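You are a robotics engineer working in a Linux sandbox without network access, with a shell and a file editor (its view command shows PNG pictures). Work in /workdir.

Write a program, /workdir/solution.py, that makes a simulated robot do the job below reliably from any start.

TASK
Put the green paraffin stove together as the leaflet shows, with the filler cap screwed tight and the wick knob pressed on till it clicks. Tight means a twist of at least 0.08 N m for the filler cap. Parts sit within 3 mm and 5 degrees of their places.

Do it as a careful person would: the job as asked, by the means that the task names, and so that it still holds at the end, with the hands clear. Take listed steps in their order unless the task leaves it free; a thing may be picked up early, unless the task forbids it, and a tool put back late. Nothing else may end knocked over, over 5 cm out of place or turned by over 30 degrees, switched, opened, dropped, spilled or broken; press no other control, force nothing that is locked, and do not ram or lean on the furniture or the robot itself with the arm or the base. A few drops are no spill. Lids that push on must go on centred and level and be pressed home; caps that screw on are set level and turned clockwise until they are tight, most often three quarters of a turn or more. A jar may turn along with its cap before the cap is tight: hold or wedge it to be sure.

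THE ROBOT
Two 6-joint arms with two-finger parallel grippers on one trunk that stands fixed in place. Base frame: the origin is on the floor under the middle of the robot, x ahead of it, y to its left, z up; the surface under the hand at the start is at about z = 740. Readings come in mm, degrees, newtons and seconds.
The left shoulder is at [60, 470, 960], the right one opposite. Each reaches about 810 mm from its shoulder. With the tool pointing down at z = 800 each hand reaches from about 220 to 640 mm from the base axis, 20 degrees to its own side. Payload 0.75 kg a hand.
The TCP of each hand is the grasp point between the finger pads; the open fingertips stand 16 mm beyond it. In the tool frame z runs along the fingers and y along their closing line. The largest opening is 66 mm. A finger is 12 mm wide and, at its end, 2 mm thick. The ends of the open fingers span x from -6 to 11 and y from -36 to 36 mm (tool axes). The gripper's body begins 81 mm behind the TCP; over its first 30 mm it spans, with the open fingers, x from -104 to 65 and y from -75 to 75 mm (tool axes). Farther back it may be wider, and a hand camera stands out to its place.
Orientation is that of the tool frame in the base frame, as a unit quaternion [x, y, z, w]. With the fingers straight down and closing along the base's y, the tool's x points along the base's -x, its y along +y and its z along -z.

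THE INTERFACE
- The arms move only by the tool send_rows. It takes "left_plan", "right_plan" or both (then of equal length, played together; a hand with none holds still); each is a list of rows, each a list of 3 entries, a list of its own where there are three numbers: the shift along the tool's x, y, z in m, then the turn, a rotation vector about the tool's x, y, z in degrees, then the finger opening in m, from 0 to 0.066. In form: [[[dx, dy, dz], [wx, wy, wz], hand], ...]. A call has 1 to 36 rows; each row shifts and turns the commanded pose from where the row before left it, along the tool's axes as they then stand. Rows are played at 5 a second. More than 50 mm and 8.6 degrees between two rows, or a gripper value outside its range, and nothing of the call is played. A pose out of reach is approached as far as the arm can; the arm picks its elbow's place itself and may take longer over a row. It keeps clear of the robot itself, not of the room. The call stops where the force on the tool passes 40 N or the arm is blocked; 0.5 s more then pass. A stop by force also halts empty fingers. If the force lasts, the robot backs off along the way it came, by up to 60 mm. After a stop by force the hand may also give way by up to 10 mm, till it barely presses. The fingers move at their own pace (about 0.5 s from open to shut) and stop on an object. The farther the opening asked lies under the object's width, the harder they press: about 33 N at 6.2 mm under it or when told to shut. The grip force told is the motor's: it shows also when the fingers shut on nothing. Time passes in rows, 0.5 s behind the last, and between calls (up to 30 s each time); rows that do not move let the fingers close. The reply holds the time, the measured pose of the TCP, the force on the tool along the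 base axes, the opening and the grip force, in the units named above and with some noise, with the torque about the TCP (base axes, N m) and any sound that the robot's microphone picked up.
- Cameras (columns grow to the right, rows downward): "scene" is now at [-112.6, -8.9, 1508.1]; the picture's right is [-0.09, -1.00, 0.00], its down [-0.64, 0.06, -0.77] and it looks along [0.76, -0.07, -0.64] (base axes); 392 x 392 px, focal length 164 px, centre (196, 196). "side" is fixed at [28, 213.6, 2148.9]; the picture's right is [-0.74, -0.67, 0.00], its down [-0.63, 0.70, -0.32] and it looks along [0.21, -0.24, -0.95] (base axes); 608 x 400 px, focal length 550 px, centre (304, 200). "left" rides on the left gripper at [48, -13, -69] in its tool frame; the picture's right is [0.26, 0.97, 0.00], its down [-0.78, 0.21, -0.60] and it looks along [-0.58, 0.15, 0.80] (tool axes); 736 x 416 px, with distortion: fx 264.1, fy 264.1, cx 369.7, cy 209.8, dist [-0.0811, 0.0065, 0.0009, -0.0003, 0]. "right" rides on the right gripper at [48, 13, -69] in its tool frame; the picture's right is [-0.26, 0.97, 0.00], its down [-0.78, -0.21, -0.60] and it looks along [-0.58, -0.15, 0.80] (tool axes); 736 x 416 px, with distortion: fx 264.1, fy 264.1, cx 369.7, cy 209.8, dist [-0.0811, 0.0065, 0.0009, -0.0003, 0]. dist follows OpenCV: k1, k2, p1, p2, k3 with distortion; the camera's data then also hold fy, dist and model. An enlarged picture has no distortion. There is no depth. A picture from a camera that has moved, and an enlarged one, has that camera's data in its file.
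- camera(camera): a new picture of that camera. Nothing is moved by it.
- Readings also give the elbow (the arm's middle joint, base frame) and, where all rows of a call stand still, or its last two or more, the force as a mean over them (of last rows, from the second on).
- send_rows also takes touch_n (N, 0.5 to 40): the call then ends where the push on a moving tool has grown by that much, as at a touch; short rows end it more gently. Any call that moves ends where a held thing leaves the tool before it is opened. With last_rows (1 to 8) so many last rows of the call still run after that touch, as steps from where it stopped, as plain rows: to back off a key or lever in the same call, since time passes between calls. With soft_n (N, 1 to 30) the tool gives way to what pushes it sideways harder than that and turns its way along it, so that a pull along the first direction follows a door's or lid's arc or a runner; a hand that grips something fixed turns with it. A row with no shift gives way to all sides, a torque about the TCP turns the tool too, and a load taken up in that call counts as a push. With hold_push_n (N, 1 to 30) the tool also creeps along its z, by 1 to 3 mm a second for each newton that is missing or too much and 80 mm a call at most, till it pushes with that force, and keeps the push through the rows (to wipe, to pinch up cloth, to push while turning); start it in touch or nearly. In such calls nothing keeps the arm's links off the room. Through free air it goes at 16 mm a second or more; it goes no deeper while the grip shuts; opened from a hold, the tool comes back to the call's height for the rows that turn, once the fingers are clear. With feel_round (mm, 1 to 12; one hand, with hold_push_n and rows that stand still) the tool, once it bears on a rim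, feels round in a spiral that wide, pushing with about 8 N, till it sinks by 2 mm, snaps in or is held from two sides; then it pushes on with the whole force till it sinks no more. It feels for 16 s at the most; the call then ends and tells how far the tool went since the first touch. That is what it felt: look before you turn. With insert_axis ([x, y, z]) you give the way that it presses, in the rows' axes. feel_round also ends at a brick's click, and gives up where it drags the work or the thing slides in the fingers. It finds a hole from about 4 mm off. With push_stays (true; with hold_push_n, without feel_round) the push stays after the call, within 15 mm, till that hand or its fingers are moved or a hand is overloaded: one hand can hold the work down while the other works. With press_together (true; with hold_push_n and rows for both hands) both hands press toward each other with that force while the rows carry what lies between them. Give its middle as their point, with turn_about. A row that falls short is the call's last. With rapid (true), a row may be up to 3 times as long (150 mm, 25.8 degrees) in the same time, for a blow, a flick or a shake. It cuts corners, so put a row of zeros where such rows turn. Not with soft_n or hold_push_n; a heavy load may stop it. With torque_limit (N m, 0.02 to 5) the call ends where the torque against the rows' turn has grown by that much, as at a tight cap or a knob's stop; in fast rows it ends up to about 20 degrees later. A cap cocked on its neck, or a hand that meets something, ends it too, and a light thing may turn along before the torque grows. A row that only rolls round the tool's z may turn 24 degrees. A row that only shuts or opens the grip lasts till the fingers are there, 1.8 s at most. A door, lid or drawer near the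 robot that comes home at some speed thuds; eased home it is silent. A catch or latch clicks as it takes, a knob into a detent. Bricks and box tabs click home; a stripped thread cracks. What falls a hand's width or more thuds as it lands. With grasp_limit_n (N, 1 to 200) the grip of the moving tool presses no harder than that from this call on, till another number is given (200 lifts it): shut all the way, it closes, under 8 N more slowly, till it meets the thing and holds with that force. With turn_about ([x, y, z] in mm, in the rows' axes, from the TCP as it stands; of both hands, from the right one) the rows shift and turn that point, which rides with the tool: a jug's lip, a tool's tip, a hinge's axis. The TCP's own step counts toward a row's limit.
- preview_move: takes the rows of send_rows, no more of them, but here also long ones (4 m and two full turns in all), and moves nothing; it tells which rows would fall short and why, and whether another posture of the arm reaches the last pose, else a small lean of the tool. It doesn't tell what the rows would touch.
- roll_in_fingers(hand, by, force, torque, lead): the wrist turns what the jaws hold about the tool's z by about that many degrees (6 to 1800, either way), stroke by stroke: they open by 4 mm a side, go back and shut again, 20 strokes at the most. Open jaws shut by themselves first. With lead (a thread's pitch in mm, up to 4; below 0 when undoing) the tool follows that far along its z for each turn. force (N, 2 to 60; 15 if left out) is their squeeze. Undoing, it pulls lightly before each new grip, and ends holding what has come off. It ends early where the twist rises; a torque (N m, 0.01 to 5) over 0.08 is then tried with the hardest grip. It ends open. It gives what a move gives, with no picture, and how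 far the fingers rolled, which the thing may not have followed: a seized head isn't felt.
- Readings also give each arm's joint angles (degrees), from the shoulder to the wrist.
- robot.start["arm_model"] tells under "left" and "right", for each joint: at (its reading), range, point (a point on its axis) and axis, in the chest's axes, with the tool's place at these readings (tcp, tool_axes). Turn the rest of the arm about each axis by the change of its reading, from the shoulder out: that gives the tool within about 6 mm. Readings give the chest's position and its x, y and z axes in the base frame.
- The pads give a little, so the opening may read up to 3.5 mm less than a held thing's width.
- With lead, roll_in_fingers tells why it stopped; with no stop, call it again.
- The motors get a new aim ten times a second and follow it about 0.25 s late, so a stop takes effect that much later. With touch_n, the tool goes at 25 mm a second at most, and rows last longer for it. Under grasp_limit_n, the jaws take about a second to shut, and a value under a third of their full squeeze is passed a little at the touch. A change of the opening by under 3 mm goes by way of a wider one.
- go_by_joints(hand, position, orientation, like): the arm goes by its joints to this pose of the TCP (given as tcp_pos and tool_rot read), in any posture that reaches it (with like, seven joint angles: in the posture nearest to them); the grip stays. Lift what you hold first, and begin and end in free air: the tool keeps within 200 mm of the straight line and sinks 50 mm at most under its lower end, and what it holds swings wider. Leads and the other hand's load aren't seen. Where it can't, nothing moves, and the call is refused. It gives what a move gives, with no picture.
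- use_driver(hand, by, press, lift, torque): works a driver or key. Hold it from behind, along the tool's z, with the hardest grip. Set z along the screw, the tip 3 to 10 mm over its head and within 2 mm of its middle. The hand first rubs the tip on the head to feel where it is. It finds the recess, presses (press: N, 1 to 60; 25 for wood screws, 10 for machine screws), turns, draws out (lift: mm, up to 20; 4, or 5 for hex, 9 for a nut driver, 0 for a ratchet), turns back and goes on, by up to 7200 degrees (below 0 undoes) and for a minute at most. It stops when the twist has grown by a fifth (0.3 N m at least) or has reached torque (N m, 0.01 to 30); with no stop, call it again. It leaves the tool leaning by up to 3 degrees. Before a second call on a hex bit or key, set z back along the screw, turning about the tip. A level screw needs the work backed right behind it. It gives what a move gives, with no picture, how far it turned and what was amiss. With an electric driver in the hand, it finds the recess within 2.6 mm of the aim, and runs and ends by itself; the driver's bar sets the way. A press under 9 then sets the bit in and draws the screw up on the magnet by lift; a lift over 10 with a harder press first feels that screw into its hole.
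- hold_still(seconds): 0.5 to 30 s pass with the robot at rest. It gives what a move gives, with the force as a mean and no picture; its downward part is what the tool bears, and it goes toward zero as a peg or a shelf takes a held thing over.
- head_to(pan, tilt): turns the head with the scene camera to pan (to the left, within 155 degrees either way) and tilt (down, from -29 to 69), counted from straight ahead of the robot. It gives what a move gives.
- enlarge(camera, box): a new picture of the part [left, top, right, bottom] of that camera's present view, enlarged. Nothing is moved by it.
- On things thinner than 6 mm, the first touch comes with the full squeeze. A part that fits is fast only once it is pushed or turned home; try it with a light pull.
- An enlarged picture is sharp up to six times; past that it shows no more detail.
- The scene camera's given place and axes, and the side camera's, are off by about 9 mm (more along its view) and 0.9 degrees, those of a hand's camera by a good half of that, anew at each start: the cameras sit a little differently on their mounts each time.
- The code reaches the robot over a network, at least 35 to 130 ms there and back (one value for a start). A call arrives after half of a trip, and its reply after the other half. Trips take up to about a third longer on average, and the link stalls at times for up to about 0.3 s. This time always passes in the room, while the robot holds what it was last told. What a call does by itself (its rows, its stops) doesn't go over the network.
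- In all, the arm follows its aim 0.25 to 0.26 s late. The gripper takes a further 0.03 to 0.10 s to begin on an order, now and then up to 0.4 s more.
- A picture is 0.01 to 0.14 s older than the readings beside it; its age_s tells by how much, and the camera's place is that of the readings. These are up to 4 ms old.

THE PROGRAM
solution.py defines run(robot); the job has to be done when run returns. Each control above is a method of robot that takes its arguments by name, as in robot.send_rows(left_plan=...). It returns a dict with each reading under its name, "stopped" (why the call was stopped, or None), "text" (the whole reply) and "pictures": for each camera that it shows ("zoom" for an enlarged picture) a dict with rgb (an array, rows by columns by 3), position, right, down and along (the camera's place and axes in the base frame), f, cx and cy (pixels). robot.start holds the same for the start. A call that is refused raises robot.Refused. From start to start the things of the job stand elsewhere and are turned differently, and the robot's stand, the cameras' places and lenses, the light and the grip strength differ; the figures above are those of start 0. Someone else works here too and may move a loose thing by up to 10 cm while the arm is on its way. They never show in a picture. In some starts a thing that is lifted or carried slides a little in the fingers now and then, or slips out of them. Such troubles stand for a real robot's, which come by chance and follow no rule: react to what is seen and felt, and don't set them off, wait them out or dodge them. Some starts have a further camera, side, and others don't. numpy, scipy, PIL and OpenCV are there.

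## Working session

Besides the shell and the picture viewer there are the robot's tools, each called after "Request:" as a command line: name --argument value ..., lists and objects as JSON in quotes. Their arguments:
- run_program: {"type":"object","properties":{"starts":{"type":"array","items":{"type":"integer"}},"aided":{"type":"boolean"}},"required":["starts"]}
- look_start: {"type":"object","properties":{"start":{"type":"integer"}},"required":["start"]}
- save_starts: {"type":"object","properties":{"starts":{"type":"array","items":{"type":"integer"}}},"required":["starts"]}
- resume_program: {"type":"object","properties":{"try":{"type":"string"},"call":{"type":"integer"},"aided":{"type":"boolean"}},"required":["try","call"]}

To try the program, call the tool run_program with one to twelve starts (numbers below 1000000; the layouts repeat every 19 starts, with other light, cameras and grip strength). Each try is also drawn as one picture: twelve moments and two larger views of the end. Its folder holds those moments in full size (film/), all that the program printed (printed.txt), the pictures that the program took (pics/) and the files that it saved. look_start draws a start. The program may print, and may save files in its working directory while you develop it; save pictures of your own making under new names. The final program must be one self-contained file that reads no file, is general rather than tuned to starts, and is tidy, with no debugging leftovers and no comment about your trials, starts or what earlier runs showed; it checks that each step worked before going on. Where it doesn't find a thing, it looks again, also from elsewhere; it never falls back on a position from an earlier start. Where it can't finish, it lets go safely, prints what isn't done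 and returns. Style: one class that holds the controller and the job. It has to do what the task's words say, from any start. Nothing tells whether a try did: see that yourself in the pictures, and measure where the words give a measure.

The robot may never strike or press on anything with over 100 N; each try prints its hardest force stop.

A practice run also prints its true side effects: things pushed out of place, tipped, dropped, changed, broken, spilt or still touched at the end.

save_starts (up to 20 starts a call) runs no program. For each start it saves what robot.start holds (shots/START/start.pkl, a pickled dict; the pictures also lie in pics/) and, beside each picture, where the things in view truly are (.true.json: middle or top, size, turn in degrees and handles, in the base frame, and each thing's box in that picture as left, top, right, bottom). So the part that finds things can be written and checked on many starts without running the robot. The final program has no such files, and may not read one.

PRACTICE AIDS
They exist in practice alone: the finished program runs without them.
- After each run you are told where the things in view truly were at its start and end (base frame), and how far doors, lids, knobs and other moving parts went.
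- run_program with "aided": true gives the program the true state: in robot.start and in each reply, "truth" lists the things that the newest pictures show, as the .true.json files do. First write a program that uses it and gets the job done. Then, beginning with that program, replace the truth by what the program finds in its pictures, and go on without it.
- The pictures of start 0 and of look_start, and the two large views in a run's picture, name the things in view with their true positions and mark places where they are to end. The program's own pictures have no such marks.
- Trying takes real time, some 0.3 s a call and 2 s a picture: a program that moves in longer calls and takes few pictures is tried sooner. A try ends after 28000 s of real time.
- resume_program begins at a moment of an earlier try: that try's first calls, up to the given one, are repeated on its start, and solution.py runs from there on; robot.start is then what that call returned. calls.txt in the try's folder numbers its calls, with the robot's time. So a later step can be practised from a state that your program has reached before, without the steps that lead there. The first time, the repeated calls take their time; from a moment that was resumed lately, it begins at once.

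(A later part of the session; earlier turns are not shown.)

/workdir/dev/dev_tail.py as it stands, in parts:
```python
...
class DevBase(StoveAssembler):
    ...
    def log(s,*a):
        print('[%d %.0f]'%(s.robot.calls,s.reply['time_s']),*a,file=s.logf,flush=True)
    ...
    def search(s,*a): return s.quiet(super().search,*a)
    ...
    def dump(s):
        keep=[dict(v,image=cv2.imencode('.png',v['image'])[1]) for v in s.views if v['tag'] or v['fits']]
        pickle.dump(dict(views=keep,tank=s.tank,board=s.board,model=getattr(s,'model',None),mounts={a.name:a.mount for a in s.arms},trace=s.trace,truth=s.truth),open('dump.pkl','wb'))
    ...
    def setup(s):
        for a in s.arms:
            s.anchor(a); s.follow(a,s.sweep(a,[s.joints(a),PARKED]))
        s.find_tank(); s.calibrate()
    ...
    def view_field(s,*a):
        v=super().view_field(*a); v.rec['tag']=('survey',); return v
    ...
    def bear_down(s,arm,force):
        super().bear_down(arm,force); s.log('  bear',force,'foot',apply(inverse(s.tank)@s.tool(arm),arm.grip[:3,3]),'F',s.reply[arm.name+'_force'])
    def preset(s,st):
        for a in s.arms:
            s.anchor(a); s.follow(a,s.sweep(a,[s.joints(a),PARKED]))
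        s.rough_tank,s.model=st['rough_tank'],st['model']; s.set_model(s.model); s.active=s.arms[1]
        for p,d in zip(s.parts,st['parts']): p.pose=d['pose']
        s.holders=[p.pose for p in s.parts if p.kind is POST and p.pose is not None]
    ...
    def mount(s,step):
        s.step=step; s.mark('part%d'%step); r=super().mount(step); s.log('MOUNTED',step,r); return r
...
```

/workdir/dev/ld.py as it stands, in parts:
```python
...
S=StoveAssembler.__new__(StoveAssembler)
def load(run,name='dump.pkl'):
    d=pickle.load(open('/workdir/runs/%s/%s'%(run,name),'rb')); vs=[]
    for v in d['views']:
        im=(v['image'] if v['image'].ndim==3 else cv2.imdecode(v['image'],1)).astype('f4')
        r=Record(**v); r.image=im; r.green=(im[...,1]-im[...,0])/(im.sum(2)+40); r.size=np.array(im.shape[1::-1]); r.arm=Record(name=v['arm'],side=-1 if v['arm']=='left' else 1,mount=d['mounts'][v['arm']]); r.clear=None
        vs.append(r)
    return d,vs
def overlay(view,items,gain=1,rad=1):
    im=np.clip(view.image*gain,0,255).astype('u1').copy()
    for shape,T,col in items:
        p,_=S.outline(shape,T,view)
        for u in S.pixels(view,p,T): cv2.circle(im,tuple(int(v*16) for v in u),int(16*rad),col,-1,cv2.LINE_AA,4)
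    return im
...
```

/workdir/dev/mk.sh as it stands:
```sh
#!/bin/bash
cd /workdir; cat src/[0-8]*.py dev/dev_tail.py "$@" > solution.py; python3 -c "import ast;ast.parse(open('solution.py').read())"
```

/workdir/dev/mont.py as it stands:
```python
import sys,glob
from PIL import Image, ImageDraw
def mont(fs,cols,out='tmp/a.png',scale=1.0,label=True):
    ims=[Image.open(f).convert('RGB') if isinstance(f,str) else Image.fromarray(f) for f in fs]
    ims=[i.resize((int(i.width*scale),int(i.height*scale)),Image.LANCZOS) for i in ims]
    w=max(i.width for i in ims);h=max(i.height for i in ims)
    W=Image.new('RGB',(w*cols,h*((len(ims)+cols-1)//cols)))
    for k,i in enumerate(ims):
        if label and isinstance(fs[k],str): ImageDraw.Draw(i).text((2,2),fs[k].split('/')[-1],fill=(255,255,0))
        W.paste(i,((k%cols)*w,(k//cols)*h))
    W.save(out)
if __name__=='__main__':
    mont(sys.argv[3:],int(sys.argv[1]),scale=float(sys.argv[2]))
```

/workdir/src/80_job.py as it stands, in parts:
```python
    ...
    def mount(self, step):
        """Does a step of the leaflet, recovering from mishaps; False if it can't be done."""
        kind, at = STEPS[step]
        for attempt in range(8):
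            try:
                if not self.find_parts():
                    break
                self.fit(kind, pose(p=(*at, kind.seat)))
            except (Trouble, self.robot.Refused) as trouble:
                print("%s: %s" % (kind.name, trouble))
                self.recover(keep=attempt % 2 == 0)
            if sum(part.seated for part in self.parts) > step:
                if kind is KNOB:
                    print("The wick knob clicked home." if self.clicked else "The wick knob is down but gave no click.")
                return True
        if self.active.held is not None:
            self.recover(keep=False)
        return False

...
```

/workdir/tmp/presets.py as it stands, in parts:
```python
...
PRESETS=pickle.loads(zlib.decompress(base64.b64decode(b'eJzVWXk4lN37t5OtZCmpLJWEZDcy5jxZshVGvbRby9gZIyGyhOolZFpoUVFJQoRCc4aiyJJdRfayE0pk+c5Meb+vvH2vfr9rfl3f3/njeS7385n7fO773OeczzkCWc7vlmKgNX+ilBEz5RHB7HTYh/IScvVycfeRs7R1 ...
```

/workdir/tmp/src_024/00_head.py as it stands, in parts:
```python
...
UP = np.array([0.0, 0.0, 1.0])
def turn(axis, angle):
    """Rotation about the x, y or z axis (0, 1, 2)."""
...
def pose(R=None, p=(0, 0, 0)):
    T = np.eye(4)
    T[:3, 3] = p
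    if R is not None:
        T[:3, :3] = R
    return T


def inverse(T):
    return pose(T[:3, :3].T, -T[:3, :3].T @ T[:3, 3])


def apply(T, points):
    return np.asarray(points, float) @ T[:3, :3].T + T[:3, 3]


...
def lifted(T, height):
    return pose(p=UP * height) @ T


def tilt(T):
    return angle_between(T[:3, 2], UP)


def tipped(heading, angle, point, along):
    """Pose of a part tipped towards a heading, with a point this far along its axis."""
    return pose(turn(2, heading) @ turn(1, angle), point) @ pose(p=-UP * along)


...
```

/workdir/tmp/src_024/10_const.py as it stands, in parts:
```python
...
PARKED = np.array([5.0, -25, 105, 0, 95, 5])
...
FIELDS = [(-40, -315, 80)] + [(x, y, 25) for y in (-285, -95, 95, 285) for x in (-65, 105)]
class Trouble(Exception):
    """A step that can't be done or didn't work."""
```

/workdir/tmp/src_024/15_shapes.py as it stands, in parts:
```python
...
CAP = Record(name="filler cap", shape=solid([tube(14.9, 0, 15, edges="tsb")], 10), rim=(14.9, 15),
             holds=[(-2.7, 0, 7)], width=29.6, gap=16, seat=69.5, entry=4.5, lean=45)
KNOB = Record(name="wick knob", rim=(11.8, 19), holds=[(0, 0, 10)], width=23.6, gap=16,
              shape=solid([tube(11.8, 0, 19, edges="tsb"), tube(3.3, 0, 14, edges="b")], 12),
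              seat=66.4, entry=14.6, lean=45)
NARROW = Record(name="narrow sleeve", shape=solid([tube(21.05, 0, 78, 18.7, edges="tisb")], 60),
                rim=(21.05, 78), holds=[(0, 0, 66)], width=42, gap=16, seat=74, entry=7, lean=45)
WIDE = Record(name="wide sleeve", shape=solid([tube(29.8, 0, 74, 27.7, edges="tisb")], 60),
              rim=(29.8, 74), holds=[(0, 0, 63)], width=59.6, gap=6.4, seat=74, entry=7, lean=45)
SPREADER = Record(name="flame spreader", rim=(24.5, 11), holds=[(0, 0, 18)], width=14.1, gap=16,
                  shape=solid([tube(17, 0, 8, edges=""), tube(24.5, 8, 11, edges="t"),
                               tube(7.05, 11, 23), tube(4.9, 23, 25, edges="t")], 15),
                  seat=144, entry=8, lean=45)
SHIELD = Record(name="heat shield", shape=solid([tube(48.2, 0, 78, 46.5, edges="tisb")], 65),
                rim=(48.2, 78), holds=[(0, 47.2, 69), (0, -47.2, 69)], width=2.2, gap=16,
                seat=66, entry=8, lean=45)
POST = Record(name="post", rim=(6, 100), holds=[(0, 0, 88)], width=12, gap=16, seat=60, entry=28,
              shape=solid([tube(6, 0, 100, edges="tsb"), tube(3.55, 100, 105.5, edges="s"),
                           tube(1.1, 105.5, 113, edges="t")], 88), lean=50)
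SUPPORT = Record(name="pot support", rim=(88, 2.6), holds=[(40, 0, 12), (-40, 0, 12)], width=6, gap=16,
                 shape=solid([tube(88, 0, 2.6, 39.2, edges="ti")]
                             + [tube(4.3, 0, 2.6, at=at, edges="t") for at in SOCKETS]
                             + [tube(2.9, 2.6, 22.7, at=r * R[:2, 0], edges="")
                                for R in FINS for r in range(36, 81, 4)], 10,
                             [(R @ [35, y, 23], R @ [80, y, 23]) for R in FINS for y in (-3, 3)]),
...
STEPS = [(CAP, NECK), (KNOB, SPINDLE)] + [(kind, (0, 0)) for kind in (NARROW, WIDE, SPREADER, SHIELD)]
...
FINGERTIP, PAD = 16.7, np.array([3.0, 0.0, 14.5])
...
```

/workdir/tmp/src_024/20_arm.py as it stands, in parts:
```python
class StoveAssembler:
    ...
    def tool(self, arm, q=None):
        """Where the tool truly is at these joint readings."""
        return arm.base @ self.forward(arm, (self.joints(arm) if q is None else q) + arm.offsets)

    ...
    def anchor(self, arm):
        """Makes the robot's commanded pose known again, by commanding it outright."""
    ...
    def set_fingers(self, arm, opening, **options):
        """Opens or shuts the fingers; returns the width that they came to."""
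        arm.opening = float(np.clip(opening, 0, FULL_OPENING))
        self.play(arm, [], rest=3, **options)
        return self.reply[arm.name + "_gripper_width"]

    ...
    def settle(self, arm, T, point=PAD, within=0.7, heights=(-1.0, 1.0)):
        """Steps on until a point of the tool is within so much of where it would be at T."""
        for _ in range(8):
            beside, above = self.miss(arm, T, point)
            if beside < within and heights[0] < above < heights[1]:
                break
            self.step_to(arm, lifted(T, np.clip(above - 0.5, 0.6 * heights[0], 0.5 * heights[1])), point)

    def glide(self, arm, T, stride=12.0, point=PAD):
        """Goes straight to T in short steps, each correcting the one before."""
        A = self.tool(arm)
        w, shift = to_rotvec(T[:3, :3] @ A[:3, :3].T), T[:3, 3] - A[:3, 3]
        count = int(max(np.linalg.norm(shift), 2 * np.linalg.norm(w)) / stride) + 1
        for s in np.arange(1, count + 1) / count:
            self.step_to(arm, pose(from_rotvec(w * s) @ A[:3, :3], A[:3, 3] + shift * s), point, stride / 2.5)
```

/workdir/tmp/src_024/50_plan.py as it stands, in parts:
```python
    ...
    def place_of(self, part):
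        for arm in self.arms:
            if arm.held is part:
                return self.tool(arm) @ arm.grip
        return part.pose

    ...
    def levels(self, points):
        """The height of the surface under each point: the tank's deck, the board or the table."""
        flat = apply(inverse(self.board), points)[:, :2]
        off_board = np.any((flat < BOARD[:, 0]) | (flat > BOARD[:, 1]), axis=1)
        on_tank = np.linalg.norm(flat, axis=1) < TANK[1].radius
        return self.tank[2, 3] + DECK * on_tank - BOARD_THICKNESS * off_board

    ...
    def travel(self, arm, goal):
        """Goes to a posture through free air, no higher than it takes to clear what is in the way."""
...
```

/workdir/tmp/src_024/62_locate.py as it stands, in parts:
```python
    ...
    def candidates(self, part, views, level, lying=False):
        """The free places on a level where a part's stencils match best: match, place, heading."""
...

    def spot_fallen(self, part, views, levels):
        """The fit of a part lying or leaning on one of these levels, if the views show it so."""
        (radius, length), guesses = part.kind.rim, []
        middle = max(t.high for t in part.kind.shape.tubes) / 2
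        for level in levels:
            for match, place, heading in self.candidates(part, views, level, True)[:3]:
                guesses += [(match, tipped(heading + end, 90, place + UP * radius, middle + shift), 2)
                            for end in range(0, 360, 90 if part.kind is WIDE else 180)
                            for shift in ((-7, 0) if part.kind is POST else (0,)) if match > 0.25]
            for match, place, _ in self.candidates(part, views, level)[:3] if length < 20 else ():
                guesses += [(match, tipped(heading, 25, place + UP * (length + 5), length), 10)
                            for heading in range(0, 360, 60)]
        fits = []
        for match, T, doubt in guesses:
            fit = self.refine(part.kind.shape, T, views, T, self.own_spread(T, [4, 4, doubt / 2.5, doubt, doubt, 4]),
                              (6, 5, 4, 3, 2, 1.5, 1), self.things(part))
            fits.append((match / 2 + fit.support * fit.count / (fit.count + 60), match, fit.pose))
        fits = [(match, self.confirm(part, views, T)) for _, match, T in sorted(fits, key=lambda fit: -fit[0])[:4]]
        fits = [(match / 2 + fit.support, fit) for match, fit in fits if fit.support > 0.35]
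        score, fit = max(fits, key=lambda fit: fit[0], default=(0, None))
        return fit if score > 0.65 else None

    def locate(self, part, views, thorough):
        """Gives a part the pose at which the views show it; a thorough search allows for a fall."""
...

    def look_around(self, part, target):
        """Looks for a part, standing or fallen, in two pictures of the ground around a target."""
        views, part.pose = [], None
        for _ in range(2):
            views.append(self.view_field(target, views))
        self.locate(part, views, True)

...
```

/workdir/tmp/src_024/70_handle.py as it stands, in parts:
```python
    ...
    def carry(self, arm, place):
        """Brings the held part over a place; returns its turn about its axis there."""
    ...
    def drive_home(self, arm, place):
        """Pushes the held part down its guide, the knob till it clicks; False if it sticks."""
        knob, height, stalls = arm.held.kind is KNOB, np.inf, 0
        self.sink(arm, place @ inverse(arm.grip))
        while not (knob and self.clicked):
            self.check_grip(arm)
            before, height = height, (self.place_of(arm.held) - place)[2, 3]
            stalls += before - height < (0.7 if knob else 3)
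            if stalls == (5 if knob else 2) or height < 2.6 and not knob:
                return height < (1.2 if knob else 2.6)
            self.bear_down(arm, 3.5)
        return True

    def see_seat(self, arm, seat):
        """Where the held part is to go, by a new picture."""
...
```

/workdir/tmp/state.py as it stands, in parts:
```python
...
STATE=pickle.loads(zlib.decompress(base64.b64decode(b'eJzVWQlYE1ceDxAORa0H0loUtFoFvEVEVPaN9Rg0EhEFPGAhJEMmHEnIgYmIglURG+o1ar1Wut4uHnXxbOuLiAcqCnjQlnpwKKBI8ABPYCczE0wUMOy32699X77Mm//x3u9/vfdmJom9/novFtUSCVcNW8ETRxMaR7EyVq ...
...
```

```bash
cd /workdir && cat dev/res.py; cat dev/e8.py | head -40; sed -n 208,230p runs/026_start201/calls.txt; awk '/MARK held1/,/MARK part2/' runs/026_start201/log.txt | cut -c1-150 | head -40
```

```text
# usage: res.py run mark exp.py  -> builds solution.py with the state embedded, prints the call number
import sys,pickle,base64,subprocess,zlib
run,mark,exp=sys.argv[1:4]
n,st=pickle.load(open('/workdir/runs/%s/marks.pkl'%run,'rb'))[mark]; n-=run.startswith('010')
open('/workdir/tmp/state.py','w').write("import zlib\nSTATE=pickle.loads(zlib.decompress(base64.b64decode(%r)))\nMARK=%r; CALL=%d\n"%(base64.b64encode(zlib.compress(pickle.dumps(st))),mark,n))
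subprocess.run(['/workdir/dev/mk.sh','tmp/state.py',exp]); print('call',n)
def run(robot):
    key=np.array([v for a in('left','right') for v in robot.start['pictures'][a]['position']])
    n=next((n for n,p in PRESETS.items() if np.abs(key-p['key']).max()<0.5),None)
    s=DevBase(robot); s.log('preset',n)
    jobs={0:[(6,3,80),(2,4,90),(1,8,80),(0,8,80),(4,8,80),(3,4,90)],
          3:[(6,20,20),(2,35,25),(1,45,30),(0,50,30),(4,50,30),(7,5,40)],
          9:[(0,85,15),(1,85,12),(4,80,15),(2,85,6),(6,60,6),(3,80,6)],
          12:[(0,130,20),(1,130,20),(4,130,20),(6,2,100),(5,10,80),(9,15,60)]}[n]
    try:
        s.preset(PRESETS[n]); s.mark('survey')
        for i,tilt,h in jobs:
            part=s.parts[i]; kind=part.kind; s.step=i
            try:
                picks=s.options(part,part.pose,s.way_out(part,part.pose)); col=s.obstacles(part); best=None
                spots=[]
                for x in range(-90,131,20):
                    for y in range(-290,291,20):
                        p=apply(s.board,[x,y,0]); r=s.room(p[None],col*[1,1,1,0,1]); spots.append((-min(r,90)+abs(y)/10,p))
                spots=[p for _,p in sorted(spots,key=lambda t:t[0])[:12:2]]
                for p in spots:
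                  for way in picks.values():
                    if way.lean%15: continue
                    G=s.grasp(way.hold,0 if kind is not SUPPORT else way.heading,way.lean)
                    for a in range(0,360,20):
                      for sign in (1,-1):
                        P=pose(turn(2,a)@turn(1,sign*tilt)); P[:3,3]=p-P[:3,:3]@(UP*kind.rim[1]/2); P[2,3]+=p[2]+h-apply(P,s.hull(kind))[:,2].min()
                        c=s.strain(way.arm,kind,P@G,10,col)+way.cost
                        if c<np.inf and (best is None or c<best[0]): best=(c,way,P@G,P,p)
                  if best: break
                if best is None: s.log('no way',kind.name); continue
                _,way,T,P,p=best; arm=way.arm; s.pick(part,way); s.travel(arm,s.reach(arm,T))
                arm.opening=FULL_OPENING; s.follow(arm,s.raised(arm,s.joints(arm),40),rest=8); arm.held=None; part.pose=pose(p=p)
                s.follow(arm,s.raised(arm,s.joints(arm),60))
                s.log('DROPPED',kind.name,tilt,h,'over',p)
            except Trouble as t: s.log('TROUBLE',t); s.active.held=None
        s.mark('dropped'); truth={}
        class Spy:
            def __init__(x,r): x.r=r
            def __getattr__(x,k): return getattr(x.r,k)
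            def enlarge(x,**a):
208 374.8 s send_rows
209 375.6 s send_rows
210 376.4 s send_rows
211 377.1 s send_rows
212 377.9 s send_rows
213 378.9 s send_rows
214 379.9 s send_rows
215 381.0 s send_rows
216 381.0 s enlarge
217 382.5 s send_rows
218 382.6 s enlarge
219 385.1 s send_rows
220 385.2 s enlarge
221 386.7 s send_rows
222 386.7 s enlarge
223 389.1 s send_rows
224 389.2 s enlarge
225 391.5 s send_rows
226 391.6 s enlarge
227 393.6 s send_rows
228 395.0 s send_rows
229 396.1 s send_rows
230 397.3 s send_rows
[194 352] MARK held1 real 641
[197 365] held KNOB pic 197 sup 0.54/60 d [ 0.1 -0.   0.1 -0.2 -0.2 -0. ] tilt 0.2
[198 365] fit TANK pic 198 sup 0.78/267 d [-0.8  0.7  0.  -0.   0.  -0.5] tilt 0.0
[199 367]   step miss [ 0.3  -0.73  0.  ] lag [-0.19  0.47 -0.24 -0.16  0.5  -0.  ]
[200 368]   step miss [-0.02 -0.29  0.7 ] lag [-0.2   0.37 -0.19 -0.17  0.54 -0.01]
[201 369]   step miss [0.08 0.6  0.3 ] lag [-0.18  0.47 -0.45 -0.12  0.71  0.02]
[202 370]   step miss [-1.04  0.14 -0.79] lag [ 0.01  0.47 -0.33 -0.16  0.67 -0.01]
[203 371]   step miss [-1.17 -0.18 -1.19] lag [ 0.16  0.54 -0.24 -0.13  0.75 -0.04]
[204 371]   step miss [-0.52  0.47 -3.56] lag [ 0.23  0.53  0.33 -0.13 -0.   -0.14]
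[205 372]   step miss [-1.5  -1.07 -3.73] lag [ 0.28  0.58  1.34 -0.15 -0.91 -0.11]
[206 373]   step miss [-0.32 -0.98  1.6 ] lag [ 0.21  0.62  0.96 -0.1  -0.14 -0.13]
[207 374]   step miss [2.46 1.23 2.05] lag [ 0.03  0.62  0.2  -0.14  0.19 -0.07]
[208 375]   step miss [ 1.02 -0.4   0.81] lag [-0.13  0.57  0.09 -0.16 -0.28 -0.14]
[209 376]   step miss [ 0.48 -0.43 -0.08] lag [-0.22  0.63  0.   -0.14  0.29 -0.11]
[210 376]   step miss [-0.8   0.58  1.89] lag [-0.12  0.52 -0.18 -0.15  0.71  0.01]
[211 377]   step miss [-0.81  0.93 -1.12] lag [ 0.19  0.93 -0.06 -0.14  0.5   0.09]
[212 378]   step miss [-0.63  0.09 -1.91] lag [ 0.23  0.44  0.59 -0.06 -0.21 -0.06]
[212 378] ENTER True [-0.63  0.09 10.79] tilt 0.2
[215 381] SINK from [-0.63  0.09 10.79] to [-0.2   0.14  1.28] F [0.3, 2.1, 9.0]
[216 381] held KNOB pic 216 sup 0.56/62 d [ 0.1 -0.   0.1  0.2 -0.1  0. ] tilt 0.2
[217 382]   bear 3.5 foot [ 40.28 -71.66  67.37] F [-9.1, -8.9, 6.3]
[218 382] held KNOB pic 218 sup 0.53/59 d [-0.  -0.   0.  -0.   0.2  0. ] tilt 0.2
[219 385]   bear 3.5 foot [ 40.37 -71.69  67.3 ] F [1.1, 2.9, 14.1]
[220 385] held KNOB pic 220 sup 0.55/61 d [-0.   0.   0.   0.   0.1 -0. ] tilt 0.2
[221 387]   bear 3.5 foot [ 40.38 -71.72  67.32] F [-0.2, 0.5, 13.6]
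[222 387] held KNOB pic 222 sup 0.53/59 d [-0.   0.   0.   0.1 -0.  -0. ] tilt 0.3
[223 389]   bear 3.5 foot [ 40.32 -71.83  67.33] F [11.1, 10.9, 20.5]
[224 389] held KNOB pic 224 sup 0.54/59 d [-0.1  0.   0.  -0.   0.  -0. ] tilt 0.3
[225 392]   bear 3.5 foot [ 40.28 -71.91  67.24] F [10.5, 10.8, 22.5]
[226 392] held KNOB pic 226 sup 0.53/60 d [-0.1  0.   0.1 -0.1  0.1  0. ] tilt 0.4
[226 392] HOME True clicked False [-0.77 -0.3   0.89]
[229 396]   step miss [-1.1  -0.87 -0.56] lag [ 0.01  2.42  1.25 -0.05 -0.61  0.02]
[230 397]   step miss [-0.36 -0.08 -0.5 ] lag [ 0.01  2.56  1.11  0.   -0.36 -0.02]
[231 398]   step miss [-0.09  0.04  1.44] lag [ 0.03  2.88  0.57  0.01  0.33 -0.04]
[233 401] MOUNTED 1 True
[233 401] MARK part2 real 752
```

```bash
cd /workdir && python3 dev/mont.py 2 0.85 runs/026_start201/o0216_KNOB.jpg runs/026_start201/o0226_KNOB.jpg runs/023_start30/o0211_KNOB.jpg runs/023_start30/o0197_KNOB.jpg 2>&1 | tail -1; ls runs/023_start30/*KNOB*
```

```text
FileNotFoundError: [Errno 2] No such file or directory: 'runs/023_start30/o0211_KNOB.jpg'
runs/023_start30/o0176_KNOB.jpg
runs/023_start30/o0183_KNOB.jpg
runs/023_start30/o0195_KNOB.jpg
runs/023_start30/o0198_KNOB.jpg
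runs/023_start30/o0212_KNOB.jpg
```

```bash
cd /workdir && cat > dev/e10.py <<'E'
def run(robot):
    s=DevBase(robot,STATE); s.drawing=1; arm=s.active
    def truth(tag):
        r=s.robot.r.camera(camera=arm.name); t=[x for x in r.get('truth',[]) if x['name'] in('wick knob','stove tank')]
        print(tag,[(x['name'][:4],x['centre']) for x in t],'foot',apply(inverse(s.tank)@s.tool(arm),arm.grip[:3,3]).round(1),s.reply[arm.name+'_force'],s.clicked)
    try:
        truth('start'); s.anchor(arm); truth('anchored')
        for k in range(5):
            s.bear_down(arm,-2.5); truth('pull')
        for k in range(12):
            s.bear_down(arm,3.5); truth('push')
            if s.clicked: break
    except Exception: print(traceback.format_exc()[-700:])
E
python3 dev/res.py 026_start201 held1 dev/e10.py
```

```text
call 194
```

Request:
resume_program --try "026_start201" --call 226 --aided true

```text
start 201: the program ran to its end; ended at 415 s after 38 calls; force stops 0; side effects: stove knob is still touched; picture: runs/027_start201/film.png
truly, at the start (base frame, mm): narrow burner sleeve middle [284.0, 130.0, 791.0], turned 26.0 degrees; wide burner sleeve middle [332.0, 262.0, 789.0], turned -13.0 degrees; flame spreader middle [377.0, -211.0, 764.0], turned -39.0 degrees; heat shield middle [571.0, -317.0, 791.0], turned -105.0 degrees; stove post middle [330.0, -345.0, 808.0], turned -90.0 degrees; stove post middle [385.0, -345.0, 808.0], turned -90.0 degrees; stove post middle [440.0, -345.0, 808.0], turned -90.0 degrees; pot support middle [503.0, 295.0, 763.0], turned 67.0 degrees; filler cap middle [303.0, -236.0, 759.0], turned -142.0 degrees; wick knob middle [478.0, -331.0, 761.0], turned -73.0 degrees; stove tank middle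 [425.0, -30.0, 796.0], turned -90.0 degrees; stove work board middle [445.0, -30.0, 756.0], turned -90.0 degrees; stove leaflet middle [766.0, -83.0, 873.0], turned -90.0 degrees
truly, at the end (base frame, mm): narrow burner sleeve middle [284.0, 130.0, 791.0], turned 26.0 degrees; wide burner sleeve middle [332.0, 262.0, 789.0], turned -13.0 degrees; flame spreader middle [377.0, -211.0, 764.0], turned -40.0 degrees; heat shield middle [571.0, -317.0, 791.0], turned -105.0 degrees; stove post middle [330.0, -345.0, 808.0], turned -90.0 degrees; stove post middle [385.0, -345.0, 808.0], turned -90.0 degrees; stove post middle [440.0, -345.0, 808.0], turned -90.0 degrees; pot support middle [503.0, 295.0, 763.0], turned 67.0 degrees; filler cap middle [343.0, -31.0, 823.0], turned 26.0 degrees; wick knob middle [466.0, -104.0, 828.0], turned 149.0 degrees; stove tank middle [425.0, -31.0, 796.0], turned -90.0 degrees; stove work board middle [445.0, -30.0, 756.0], turned -90.0 degrees; stove leaflet middle [766.0, -83.0, 873.0], turned -90.0 degrees
start [('wick', [465.0, -102.0, 828.0]), ('stov', [424.0, -29.0, 796.0])] foot [ 39.1 -72.2  66.6] [10.3, 10.1, 22.7] False
anchored [('wick', [465.0, -102.0, 828.0]), ('stov', [424.0, -29.0, 796.0])] foot [ 39.  -72.1  66.6] [0.1, -1.0, -1.5] False
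pull [('wick', [466.0, -101.0, 828.0]), ('stov', [425.0, -29.0, 796.0])] foot [ 40.  -71.7  67.2] [3.2, 3.4, -7.2] False
pull [('wick', [466.0, -100.0, 830.0]), ('stov', [425.0, -29.0, 797.0])] foot [ 40.4 -70.8  68.8] [3.0, 3.9, -7.6] False
pull [('wick', [467.0, -100.0, 830.0]), ('stov', [425.0, -28.0, 797.0])] foot [ 41.4 -70.2  69.3] [1.7, 1.6, -9.9] False
pull [('wick', [468.0, -98.0, 834.0]), ('stov', [426.0, -28.0, 800.0])] foot [ 42.7 -68.7  73.2] [-3.3, -2.0, -11.4] False
pull [('wick', [469.0, -98.0, 835.0]), ('stov', [427.0, -28.0, 801.0])] foot [ 44.1 -68.1  74.5] [13.4, 11.8, -7.0] False
push [('wick', [468.0, -99.0, 833.0]), ('stov', [426.0, -29.0, 799.0])] foot [ 42.4 -69.5  72.4] [2.2, 2.9, -2.1] False
push [('wick', [467.0, -100.0, 832.0]), ('stov', [425.0, -30.0, 798.0])] foot [ 41.7 -70.4  71.4] [2.7, 2.8, 1.1] False
push [('wick', [466.0, -103.0, 828.0]), ('stov', [424.0, -31.0, 796.0])] foot [ 39.8 -73.5  67.5] [-6.4, -7.8, -0.4] False
push [('wick', [466.0, -103.0, 828.0]), ('stov', [425.0, -31.0, 796.0])] foot [ 39.9 -73.7  67.1] [-5.6, -6.8, 3.8] False
push [('wick', [466.0, -103.0, 828.0]), ('stov', [425.0, -31.0, 796.0])] foot [ 40.2 -73.9  66.8] [8.3, 6.1, 13.2] False
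push [('wick', [466.0, -103.0, 828.0]), ('stov', [425.0, -31.0, 796.0])] foot [ 40.2 -73.9  66.7] [5.5, 3.8, 13.0] False
push [('wick', [466.0, -103.0, 828.0]), ('stov', [425.0, -31.0, 796.0])] foot [ 40.1 -74.1  66.8] [-1.5, -3.9, 11.9] False
push [('wick', [466.0, -103.0, 828.0]), ('stov', [425.0, -31.0, 796.0])] foot [ 40.  -74.1  66.7] [15.5, 13.0, 19.9] False
push [('wick', [466.0, -103.0, 828.0]), ('stov', [425.0, -31.0, 796.0])] foot [ 40.  -74.1  66.6] [13.9, 11.7, 23.3] False
push [('wick', [466.0, -103.0, 828.0]), ('stov', [425.0, -31.0, 796.0])] foot [ 39.1 -74.5  64.8] [13.1, 11.1, 22.5] False
push [('wick', [466.0, -104.0, 828.0]), ('stov', [425.0, -31.0, 796.0])] foot [ 38.8 -74.8  64.4] [4.3, 1.2, 20.5] False
push [('wick', [466.0, -104.0, 828.0]), ('stov', [425.0, -31.0, 796.0])] foot [ 36.  -77.6  57.1] [6.3, 3.7, 20.7] False
```

```bash
cd /workdir && cat > tmp/c1.py <<'E'
exec(open('dev/ld.py').read())
import time
d,vs=load('026_start208'); marks=pickle.load(open('runs/026_start208/marks.pkl','rb')); st=marks['held5'][1]
sv=[v for v in vs if v.tag and v.n>447]
print([v.n for v in sv][:14])
mont([np.clip(v.image,0,255).astype('u1') for v in sv[:2]],2,scale=0.9)
E
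python3 tmp/c1.py
```

```text
[450, 452, 454, 456, 458, 460, 462, 464, 467, 469, 471, 474, 476, 478]
```

View /workdir/tmp/a.png

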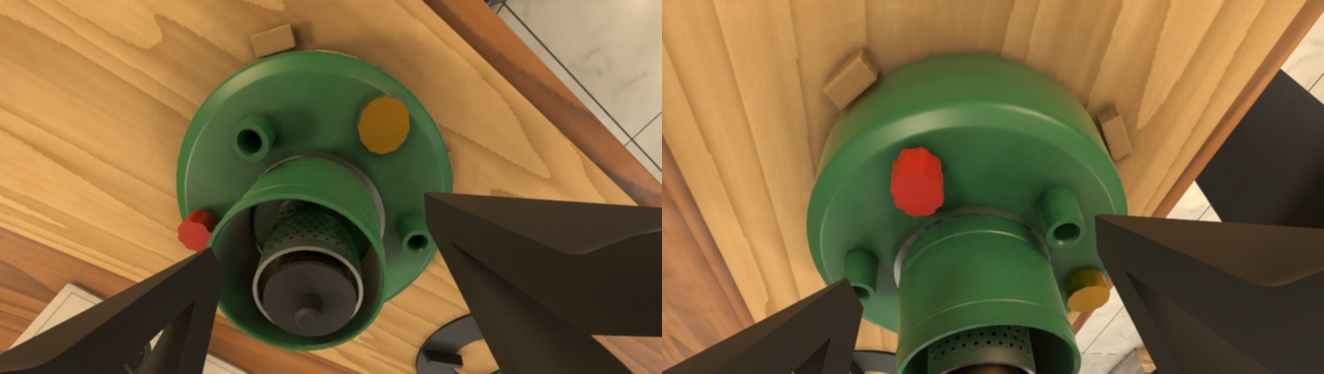

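```bash
cd /workdir && python3 - <<'E'
p='src/62_locate.py'; s=open(p).read()
old=s[s.index("    def spot_fallen("):s.index("        fits = []\n        for match, T, doubt in guesses:")]
new='''    def cocked_poses(self, part):
        """Poses of a part that has caught on the edge of its seat."""
        if part.goal is None:
            return []
        angle = min(np.degrees(part.kind.entry / part.kind.rim[0] / 2), 10)
        return [self.tank @ lifted(part.goal, part.kind.entry / 2) @ tipped(heading, angle, (0, 0, 0), 0)
                @ pose(p=(offset, 0, 0)) @ pose(turn(2, -heading))
                for offset in (2, 7, 12) for heading in range(0, 360, 30)]

    def spot_fallen(self, part, views, levels):
        """The fit of a part lying or leaning on one of these levels or on its seat, if the views show it so."""
        (radius, length), guesses = part.kind.rim, [(0.3, T, 6) for T in self.cocked_poses(part)]
        middle = max(t.high for t in part.kind.shape.tubes) / 2
        for level in levels:
            for match, place, heading in self.candidates(part, views, level, True)[:3]:
                guesses += [(match, tipped(heading + end, 90, place + UP * radius, middle + shift), 2)
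                            for end in range(0, 360, 90 if part.kind is WIDE else 180)
                            for shift in ((-7, 0) if part.kind is POST else (0,)) if match > 0.25]
            for match, place, _ in self.candidates(part, views, level)[:3] if length < 20 else ():
                guesses += [(match, tipped(heading, 25, place + UP * (length + 5), length), 10)
                            for heading in range(0, 360, 60)]
'''
s=s.replace(old,new)
old=s[s.index("    def look_around("):]
new='''    def look_around(self, part, target, views):
        """Looks for a part, standing or fallen, in two more pictures of what is around a target."""
        part.pose = None
        for _ in range(2):
            views.append(self.view_field(target, views))
        self.locate(part, views[-2:], True)

    def missing(self):
        return sorted((part for part in self.parts if part.pose is None), key=lambda part: -part.kind.rim[0])

    def find_parts(self):
        """Looks for the missing parts around their last places and all over the board, from new sides each time."""
        fields, views = [apply(self.board, field) for field in FIELDS], []
        for _ in range(4):
            for part in self.missing():
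                if part.last is not None:
                    self.look_around(part, part.last, views)
            if not self.missing():
                break
            for target in fields[::-1] if self.active is self.arms[0] else fields:
                views.append(self.view_field(target, views))
            for thorough in (False, True):
                for part in self.missing():
                    self.locate(part, views, thorough)
                    if thorough and part.pose is not None:
                        self.look_around(part, apply(part.pose, UP * part.kind.rim[1] / 2), [])
        for part in self.missing():
            print("The %s isn't to be found." % part.kind.name)
            return False
        self.holders = self.holders or [part.pose for part in self.parts if part.in_holder]
        return True

    def lose(self, part):
        """Notes that a part isn't where it was thought to be, and where to look for it first."""
        place = self.place_of(part)[:3, 3]
        over_tank = self.levels(place[None])[0] > self.tank[2, 3]
        height = part.kind.seat + part.kind.rim[1] / 2 if over_tank else 25
        part.pose, part.last = None, np.r_[place[:2], self.tank[2, 3] + height]
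'''
s=s.replace(old,new)
open(p,'w').write(s)
p='src/70_handle.py'; s=open(p).read()
s=s.replace("                return height < (1.2 if knob else 2.6)\n","                return height < 2.6\n")
open(p,'w').write(s)
p='src/80_job.py'; s=open(p).read()
old='''print("The wick knob clicked home." if self.clicked else "The wick knob is down but gave no click.")'''
assert old in s
s=s.replace(old,'''print("The wick knob is pressed home; %s click was heard." % ("its" if self.clicked else "no"))''')
open(p,'w').write(s)
E
cat > tmp/c1.py <<'E'
exec(open('dev/ld.py').read())
import time
d,vs=load('026_start208'); marks=pickle.load(open('runs/026_start208/marks.pkl','rb')); st=marks['held5'][1]
sv=[v for v in vs if v.tag and v.n>447]
S.tank=d['tank']; S.board=d['board']; S.arms=[]; S.holders=st['holders']
S.parts=[Record(kind=k,**p) for (k,_),p in zip(STEPS,st['parts'])]
part=S.parts[5]; part.pose=None; part.goal=pose(p=(0,0,66))
for views in (sv[:2],sv[:1],sv[1:2],sv[2:11]):
    t=time.time(); f=S.spot_fallen(part,views,S.tank[2,3]+np.array([0,-12,60]))
    print(time.time()-t, f and (f.support,apply(f.pose,[0,0,39])-S.tank[:3,3],tilt(f.pose)))
f=S.spot_fallen(part,sv[:2],S.tank[2,3]+np.array([0,-12,60]))
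if f: mont([overlay(v,[(SHIELD.shape,f.pose,(255,0,255))]) for v in sv[:2]],2,scale=0.9)
E
python3 tmp/c1.py
```

```text
14.703380823135376 (np.float32(0.7056178), array([ -1.05,  -6.47, 109.62]), np.float64(5.025853716925348))
11.805010080337524 (np.float32(0.66188246), array([ -1.07,  -6.58, 109.69]), np.float64(4.6306048054105915))
10.270501375198364 (np.float32(0.76623267), array([ -0.38,  -7.46, 109.64]), np.float64(4.824180154316009))
32.562270164489746 (np.float32(0.7403338), array([ -1.17,  -6.74, 109.15]), np.float64(4.571523289057042))
```

View /workdir/tmp/a.png

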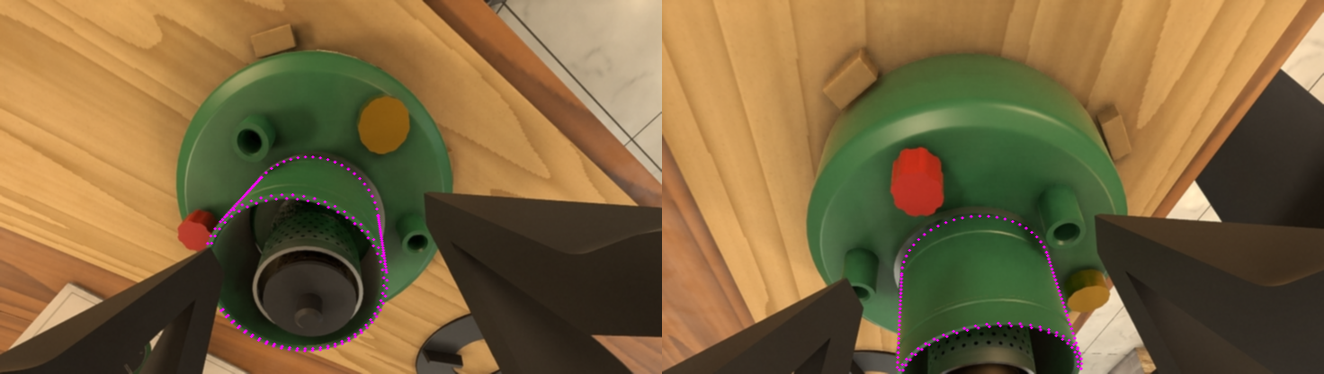

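```bash
cd /workdir && python3 -c "
exec('import pickle,base64\n'+open('tmp/presets.py').read()); print(list(PRESETS))"; cat > dev/e11.py <<'E'
class Dropper(DevBase):
    OFF=dict(zip((k.name for k in (CAP,KNOB,NARROW,WIDE,SPREADER,SHIELD,POST,SUPPORT)),(5,3,4,5,6,9,3,8)))
    def insert(s,arm,seat):
        kind=arm.held.kind
        if kind.name in s.dropped: return super().insert(arm,seat)
        s.dropped.add(kind.name); arm.held.goal=seat
        seat=seat@s.carry(arm,s.tank@seat); T=s.see_seat(arm,seat)@inverse(arm.grip)
        off=turn(2,s.rng.uniform(0,360))[0]*s.OFF[kind.name]*s.rng.uniform(0.6,1.2); h=kind.entry+s.rng.uniform(4,10)
        s.glide(arm,lifted(T,h+6),14,arm.grip[:3,3]); s.settle(arm,lifted(pose(p=off)@T,h),arm.grip[:3,3],1,(-2,2))
        s.log('DROPPED',kind.name,off,h)
        s.set_fingers(arm,min(kind.width+7,66)); raise Trouble('test drop')
def run(robot):
    key=np.array([v for a in('left','right') for v in robot.start['pictures'][a]['position']])
    n=next((n for n,p in PRESETS.items() if np.abs(key-p['key']).max()<0.5),None)
    s=Dropper(robot); s.log('preset',n); s.dropped=set(); s.rng=np.random.default_rng(SEED+(n or 0))
    try:
        if n is None: s.setup()
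        else: s.preset(PRESETS[n])
        s.drawing=1; s.verbose=1
        for step in range(10):
            if not s.mount(step): print('FAILED',step); break
        s.travel(s.active,PARKED)
    except Exception: print(traceback.format_exc()[-700:]); s.log(traceback.format_exc())
    s.dump()
SEED=0
E
dev/mk.sh tmp/presets.py dev/e11.py
```

```text
[3, 0, 12, 7, 9]
```

Request:
run_program --starts '[0,3,9,12]' --aided true

```text
start 0: the program ran to its end; ended at 1804 s after 913 calls; force stops 0; side effects: none; picture: runs/028_start0/film.png
truly, at the start (base frame, mm): narrow burner sleeve middle [353.0, 226.0, 791.0], turned -135.0 degrees; wide burner sleeve middle [344.0, 310.0, 789.0], turned -172.0 degrees; flame spreader middle [573.0, -147.0, 764.0], turned -104.0 degrees; heat shield middle [557.0, -292.0, 791.0], turned 112.0 degrees; stove post middle [330.0, -345.0, 808.0], turned -90.0 degrees; stove post middle [385.0, -345.0, 808.0], turned -90.0 degrees; stove post middle [440.0, -345.0, 808.0], turned -90.0 degrees; pot support middle [527.0, 206.0, 763.0], turned 7.0 degrees; filler cap middle [282.0, -330.0, 759.0], turned -73.0 degrees; wick knob middle [392.0, -376.0, 761.0], turned 85.0 degrees; stove tank middle [425.0, -30.0, 796.0], turned -90.0 degrees; stove work board middle [445.0, -30.0, 756.0], turned -90.0 degrees
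truly, at the end (base frame, mm): narrow burner sleeve middle [423.0, -30.0, 865.0], turned -13.0 degrees; wide burner sleeve middle [424.0, -31.0, 863.0], turned -47.0 degrees; flame spreader middle [423.0, -30.0, 908.0], turned -103.0 degrees; heat shield middle [424.0, -29.0, 857.0], turned 140.0 degrees; stove post middle [330.0, -345.0, 808.0], turned -90.0 degrees; stove post middle [385.0, -345.0, 808.0], turned -90.0 degrees; stove post middle [669.0, -9.0, 746.0], turned -178.0 degrees; pot support middle [527.0, 206.0, 763.0], turned 7.0 degrees; filler cap middle [342.0, -31.0, 823.0], turned -138.0 degrees; wick knob middle [466.0, -101.0, 828.0], turned -107.0 degrees
filler cap: test drop
The filler cap is tight at 0.10 N m.
wick knob: test drop
The wick knob is pressed home; its click was heard.
narrow sleeve: test drop
wide sleeve: test drop
flame spreader: test drop
heat shield: test drop
post: test drop
The post isn't to be found.
FAILED 6

start 3: the program ran to its end; ended at 1411 s after 996 calls; force stops 0; side effects: none; picture: runs/028_start3/film.png
truly, at the start (base frame, mm): narrow burner sleeve middle [570.0, 147.0, 791.0], turned 177.0 degrees; wide burner sleeve middle [307.0, 249.0, 789.0], turned 1.0 degrees; flame spreader middle [429.0, -161.0, 764.0], turned 108.0 degrees; heat shield middle [567.0, -140.0, 791.0], turned 171.0 degrees; stove post middle [330.0, -245.0, 808.0], turned -90.0 degrees; stove post middle [385.0, -245.0, 808.0], turned -90.0 degrees; stove post middle [440.0, -245.0, 808.0], turned -90.0 degrees; pot support middle [509.0, 374.0, 763.0], turned -56.0 degrees; filler cap middle [360.0, -129.0, 759.0], turned 96.0 degrees; wick knob middle [521.0, -236.0, 761.0], turned 94.0 degrees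; stove tank middle [425.0, 70.0, 796.0], turned -90.0 degrees; stove work board middle [445.0, 70.0, 756.0], turned -90.0 degrees
truly, at the end (base frame, mm): narrow burner sleeve middle [425.0, 72.0, 865.0], turned 176.0 degrees; wide burner sleeve middle [426.0, 71.0, 863.0], turned 0.0 degrees; flame spreader middle [425.0, 71.0, 908.0], turned -117.0 degrees; heat shield middle [425.0, 72.0, 857.0], turned -174.0 degrees; stove post middle [497.0, 71.0, 869.0], turned 50.0 degrees; stove post middle [389.0, 134.0, 868.0], turned -48.0 degrees; stove post middle [389.0, 10.0, 868.0], turned -78.0 degrees; pot support middle [426.0, 71.0, 924.0], turned -90.0 degrees; filler cap middle [343.0, 72.0, 823.0], turned 60.0 degrees; wick knob middle [466.0, -1.0, 828.0], turned 26.0 degrees
filler cap: test drop
The filler cap is tight at 0.15 N m.
wick knob: test drop
The wick knob is pressed home; its click was heard.
narrow sleeve: the narrow sleeve is no longer where it was seen
narrow sleeve: test drop
wide sleeve: test drop
flame spreader: test drop
heat shield: test drop
post: test drop
pot support: test drop

start 9: the program ran to its end; ended at 504 s after 159 calls; force stops 0; side effects: none; picture: runs/028_start9/film.png
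truly, at the start (base frame, mm): narrow burner sleeve middle [624.0, 293.0, 791.0], turned -159.0 degrees; wide burner sleeve middle [380.0, 487.0, 789.0], turned 125.0 degrees; flame spreader middle [329.0, -66.0, 764.0], turned -84.0 degrees; heat shield middle [594.0, 40.0, 791.0], turned 178.0 degrees; stove post middle [380.0, -45.0, 808.0], turned -90.0 degrees; stove post middle [435.0, -45.0, 808.0], turned -90.0 degrees; stove post middle [490.0, -45.0, 808.0], turned -90.0 degrees; pot support middle [562.0, 568.0, 763.0], turned 26.0 degrees; filler cap middle [624.0, 219.0, 759.0], turned 110.0 degrees; wick knob middle [330.0, 105.0, 761.0], turned 39.0 degrees; stove tank middle [475.0, 270.0, 796.0], turned -90.0 degrees; stove work board middle [495.0, 270.0, 756.0], turned -90.0 degrees
truly, at the end (base frame, mm): narrow burner sleeve middle [624.0, 293.0, 791.0], turned -159.0 degrees; wide burner sleeve middle [380.0, 487.0, 789.0], turned 125.0 degrees; flame spreader middle [329.0, -66.0, 764.0], turned -84.0 degrees; heat shield middle [594.0, 40.0, 791.0], turned 178.0 degrees; stove post middle [380.0, -45.0, 808.0], turned -90.0 degrees; stove post middle [435.0, -45.0, 808.0], turned -90.0 degrees; stove post middle [490.0, -45.0, 808.0], turned -90.0 degrees; pot support middle [562.0, 568.0, 763.0], turned 26.0 degrees; filler cap middle [397.0, 288.0, 827.0], turned -29.0 degrees; wick knob middle [330.0, 105.0, 761.0], turned 39.0 degrees; stove tank middle [475.0, 270.0, 796.0], turned -90.0 degrees
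truly, parts that move: yellow box inner wall turns from 90 (shut) to 0 (open) degrees: 0 at the start, 0 to 0 on the way, 0 at the end
filler cap: test drop
The filler cap isn't to be found.
FAILED 0

start 12: the program ran to its end; ended at 872 s after 417 calls; force stops 0; side effects: none; picture: runs/028_start12/film.png
truly, at the start (base frame, mm): narrow burner sleeve middle [380.0, 190.0, 791.0], turned 83.0 degrees; wide burner sleeve middle [517.0, 179.0, 789.0], turned -97.0 degrees; flame spreader middle [326.0, 55.0, 764.0], turned 91.0 degrees; heat shield middle [547.0, -159.0, 791.0], turned -172.0 degrees; stove post middle [380.0, -295.0, 808.0], turned -90.0 degrees; stove post middle [435.0, -295.0, 808.0], turned -90.0 degrees; stove post middle [490.0, -295.0, 808.0], turned -90.0 degrees; pot support middle [589.0, 328.0, 763.0], turned 91.0 degrees; filler cap middle [448.0, -154.0, 759.0], turned 106.0 degrees; wick knob middle [435.0, -258.0, 761.0], turned -79.0 degrees; stove tank middle [475.0, 20.0, 796.0], turned -90.0 degrees; stove work board middle [495.0, 20.0, 756.0], turned -90.0 degrees
truly, at the end (base frame, mm): narrow burner sleeve middle [470.0, -42.0, 842.0], turned -140.0 degrees; wide burner sleeve middle [517.0, 179.0, 789.0], turned -97.0 degrees; flame spreader middle [326.0, 55.0, 764.0], turned 91.0 degrees; heat shield middle [547.0, -159.0, 791.0], turned -172.0 degrees; stove post middle [380.0, -295.0, 808.0], turned -90.0 degrees; stove post middle [435.0, -295.0, 808.0], turned -90.0 degrees; stove post middle [490.0, -295.0, 808.0], turned -90.0 degrees; pot support middle [589.0, 328.0, 763.0], turned 91.0 degrees; filler cap middle [393.0, 22.0, 823.0], turned 52.0 degrees; wick knob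 middle [513.0, -54.0, 828.0], turned 66.0 degrees
truly, parts that move: yellow box inner wall turns from 90 (shut) to 0 (open) degrees: 0 at the start, 0 to 0 on the way, 0 at the end
filler cap: test drop
The filler cap is tight at 0.13 N m.
wick knob: test drop
The wick knob is pressed home; its click was heard.
narrow sleeve: test drop
The narrow sleeve isn't to be found.
FAILED 2
```

```bash
cd /workdir; cat > tmp/sl.py <<'E'
exec(open('dev/ld.py').read())
import re
for f in sorted(glob.glob('runs/0[12][0-9]_*/log.txt')):
    L=open(f).read().split('\n'); ev=[]
    kind=None
    for i,l in enumerate(L):
        m=re.search(r'PICK (\w+ ?\w*) (left|right)',l)
        if m: kind=m[1]; t0=int(re.match(r'\[\d+ (\d+)',l)[1]); at=l
        if 'SAID' in l and 'left the tool' in l: ev.append((int(re.match(r'\[(\d+)',l)[1]),kind,re.search(r'at \[([^]]*)\]',at)[1]))
    if not ev: continue
    try: d=pickle.load(open(f.replace('log.txt','dump.pkl'),'rb'))
    except Exception: continue
    for n,kind,at in ev:
        t=next(t for t in d['trace'] if t['n']>=n); p=apply(t['tool'],PAD)
        print(f[5:-8],kind,'pad rel tank',(p-d['tank'][:3,3]).round(),'moved',np.linalg.norm(p[:2]-np.array(at.split(),float)[:2]).round())
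E
python3 tmp/sl.py; cat > tmp/c2.py <<'E'
exec(open('dev/ld.py').read())
ims=[]
for run in ('028_start9','028_start12'):
    d,vs=load(run); sv=[v for v in vs if v.tag]; L=open('runs/%s/log.txt'%run).read()
    import re
    n=int(re.findall(r'\[(\d+) \d+\] DROPPED',L)[-1]); sv=[v for v in sv if v.n>n]; print([v.n for v in sv])
    ims+=[np.clip(v.image,0,255).astype('u1') for v in sv[:2]]
mont(ims,2,scale=0.9)
E
python3 tmp/c2.py
```

```text
019_start21 pot support pad rel tank [-90. 227. 169.] moved 40.0
019_start35 narrow sleeve pad rel tank [-120.   66.  189.] moved 31.0
021_start12 post pad rel tank [-69. -57. 118.] moved 182.0
022_start44 wide sleeve pad rel tank [-32. 208. 128.] moved 142.0
022_start48 pot support pad rel tank [ 49. 185. 105.] moved 136.0
022_start52 narrow sleeve pad rel tank [122. -50. 177.] moved 26.0
023_start20 wide sleeve pad rel tank [-122.  289.   80.] moved 1.0
023_start22 filler cap pad rel tank [ -77. -164.   35.] moved 37.0
023_start22 wide sleeve pad rel tank [-60. 112. 178.] moved 88.0
023_start22 wide sleeve pad rel tank [-71. 138. 143.] moved 15.0
023_start36 flame spreader pad rel tank [142.   5. 119.] moved 40.0
023_start36 pot support pad rel tank [ 48. 202.  98.] moved 91.0
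026_start200 heat shield pad rel tank [ 130. -206.  156.] moved 98.0
026_start205 pot support pad rel tank [ 42. 162. 175.] moved 152.0
026_start206 narrow sleeve pad rel tank [-114.   62.  154.] moved 40.0
026_start206 heat shield pad rel tank [ -82. -176.  191.] moved 59.0
026_start208 heat shield pad rel tank [ 31. -35. 188.] moved 156.0
[69, 71, 73, 75, 77, 79, 81, 83, 85, 87, 89, 91, 93, 95, 97, 99, 101, 103, 105, 108, 110, 112, 115, 117, 119, 121, 123, 125, 127, 129, 131, 133, 135, 137, 139, 141, 143, 145, 147, 150, 152, 154, 156, 158]
[324, 326, 328, 330, 332, 334, 336, 338, 341, 343, 345, 347, 349, 351, 353, 355, 357, 359, 361, 363, 366, 368, 370, 373, 375, 377, 379, 381, 383, 386, 388, 390, 392, 394, 397, 399, 401, 403, 406, 408, 410, 412, 414, 416]
```

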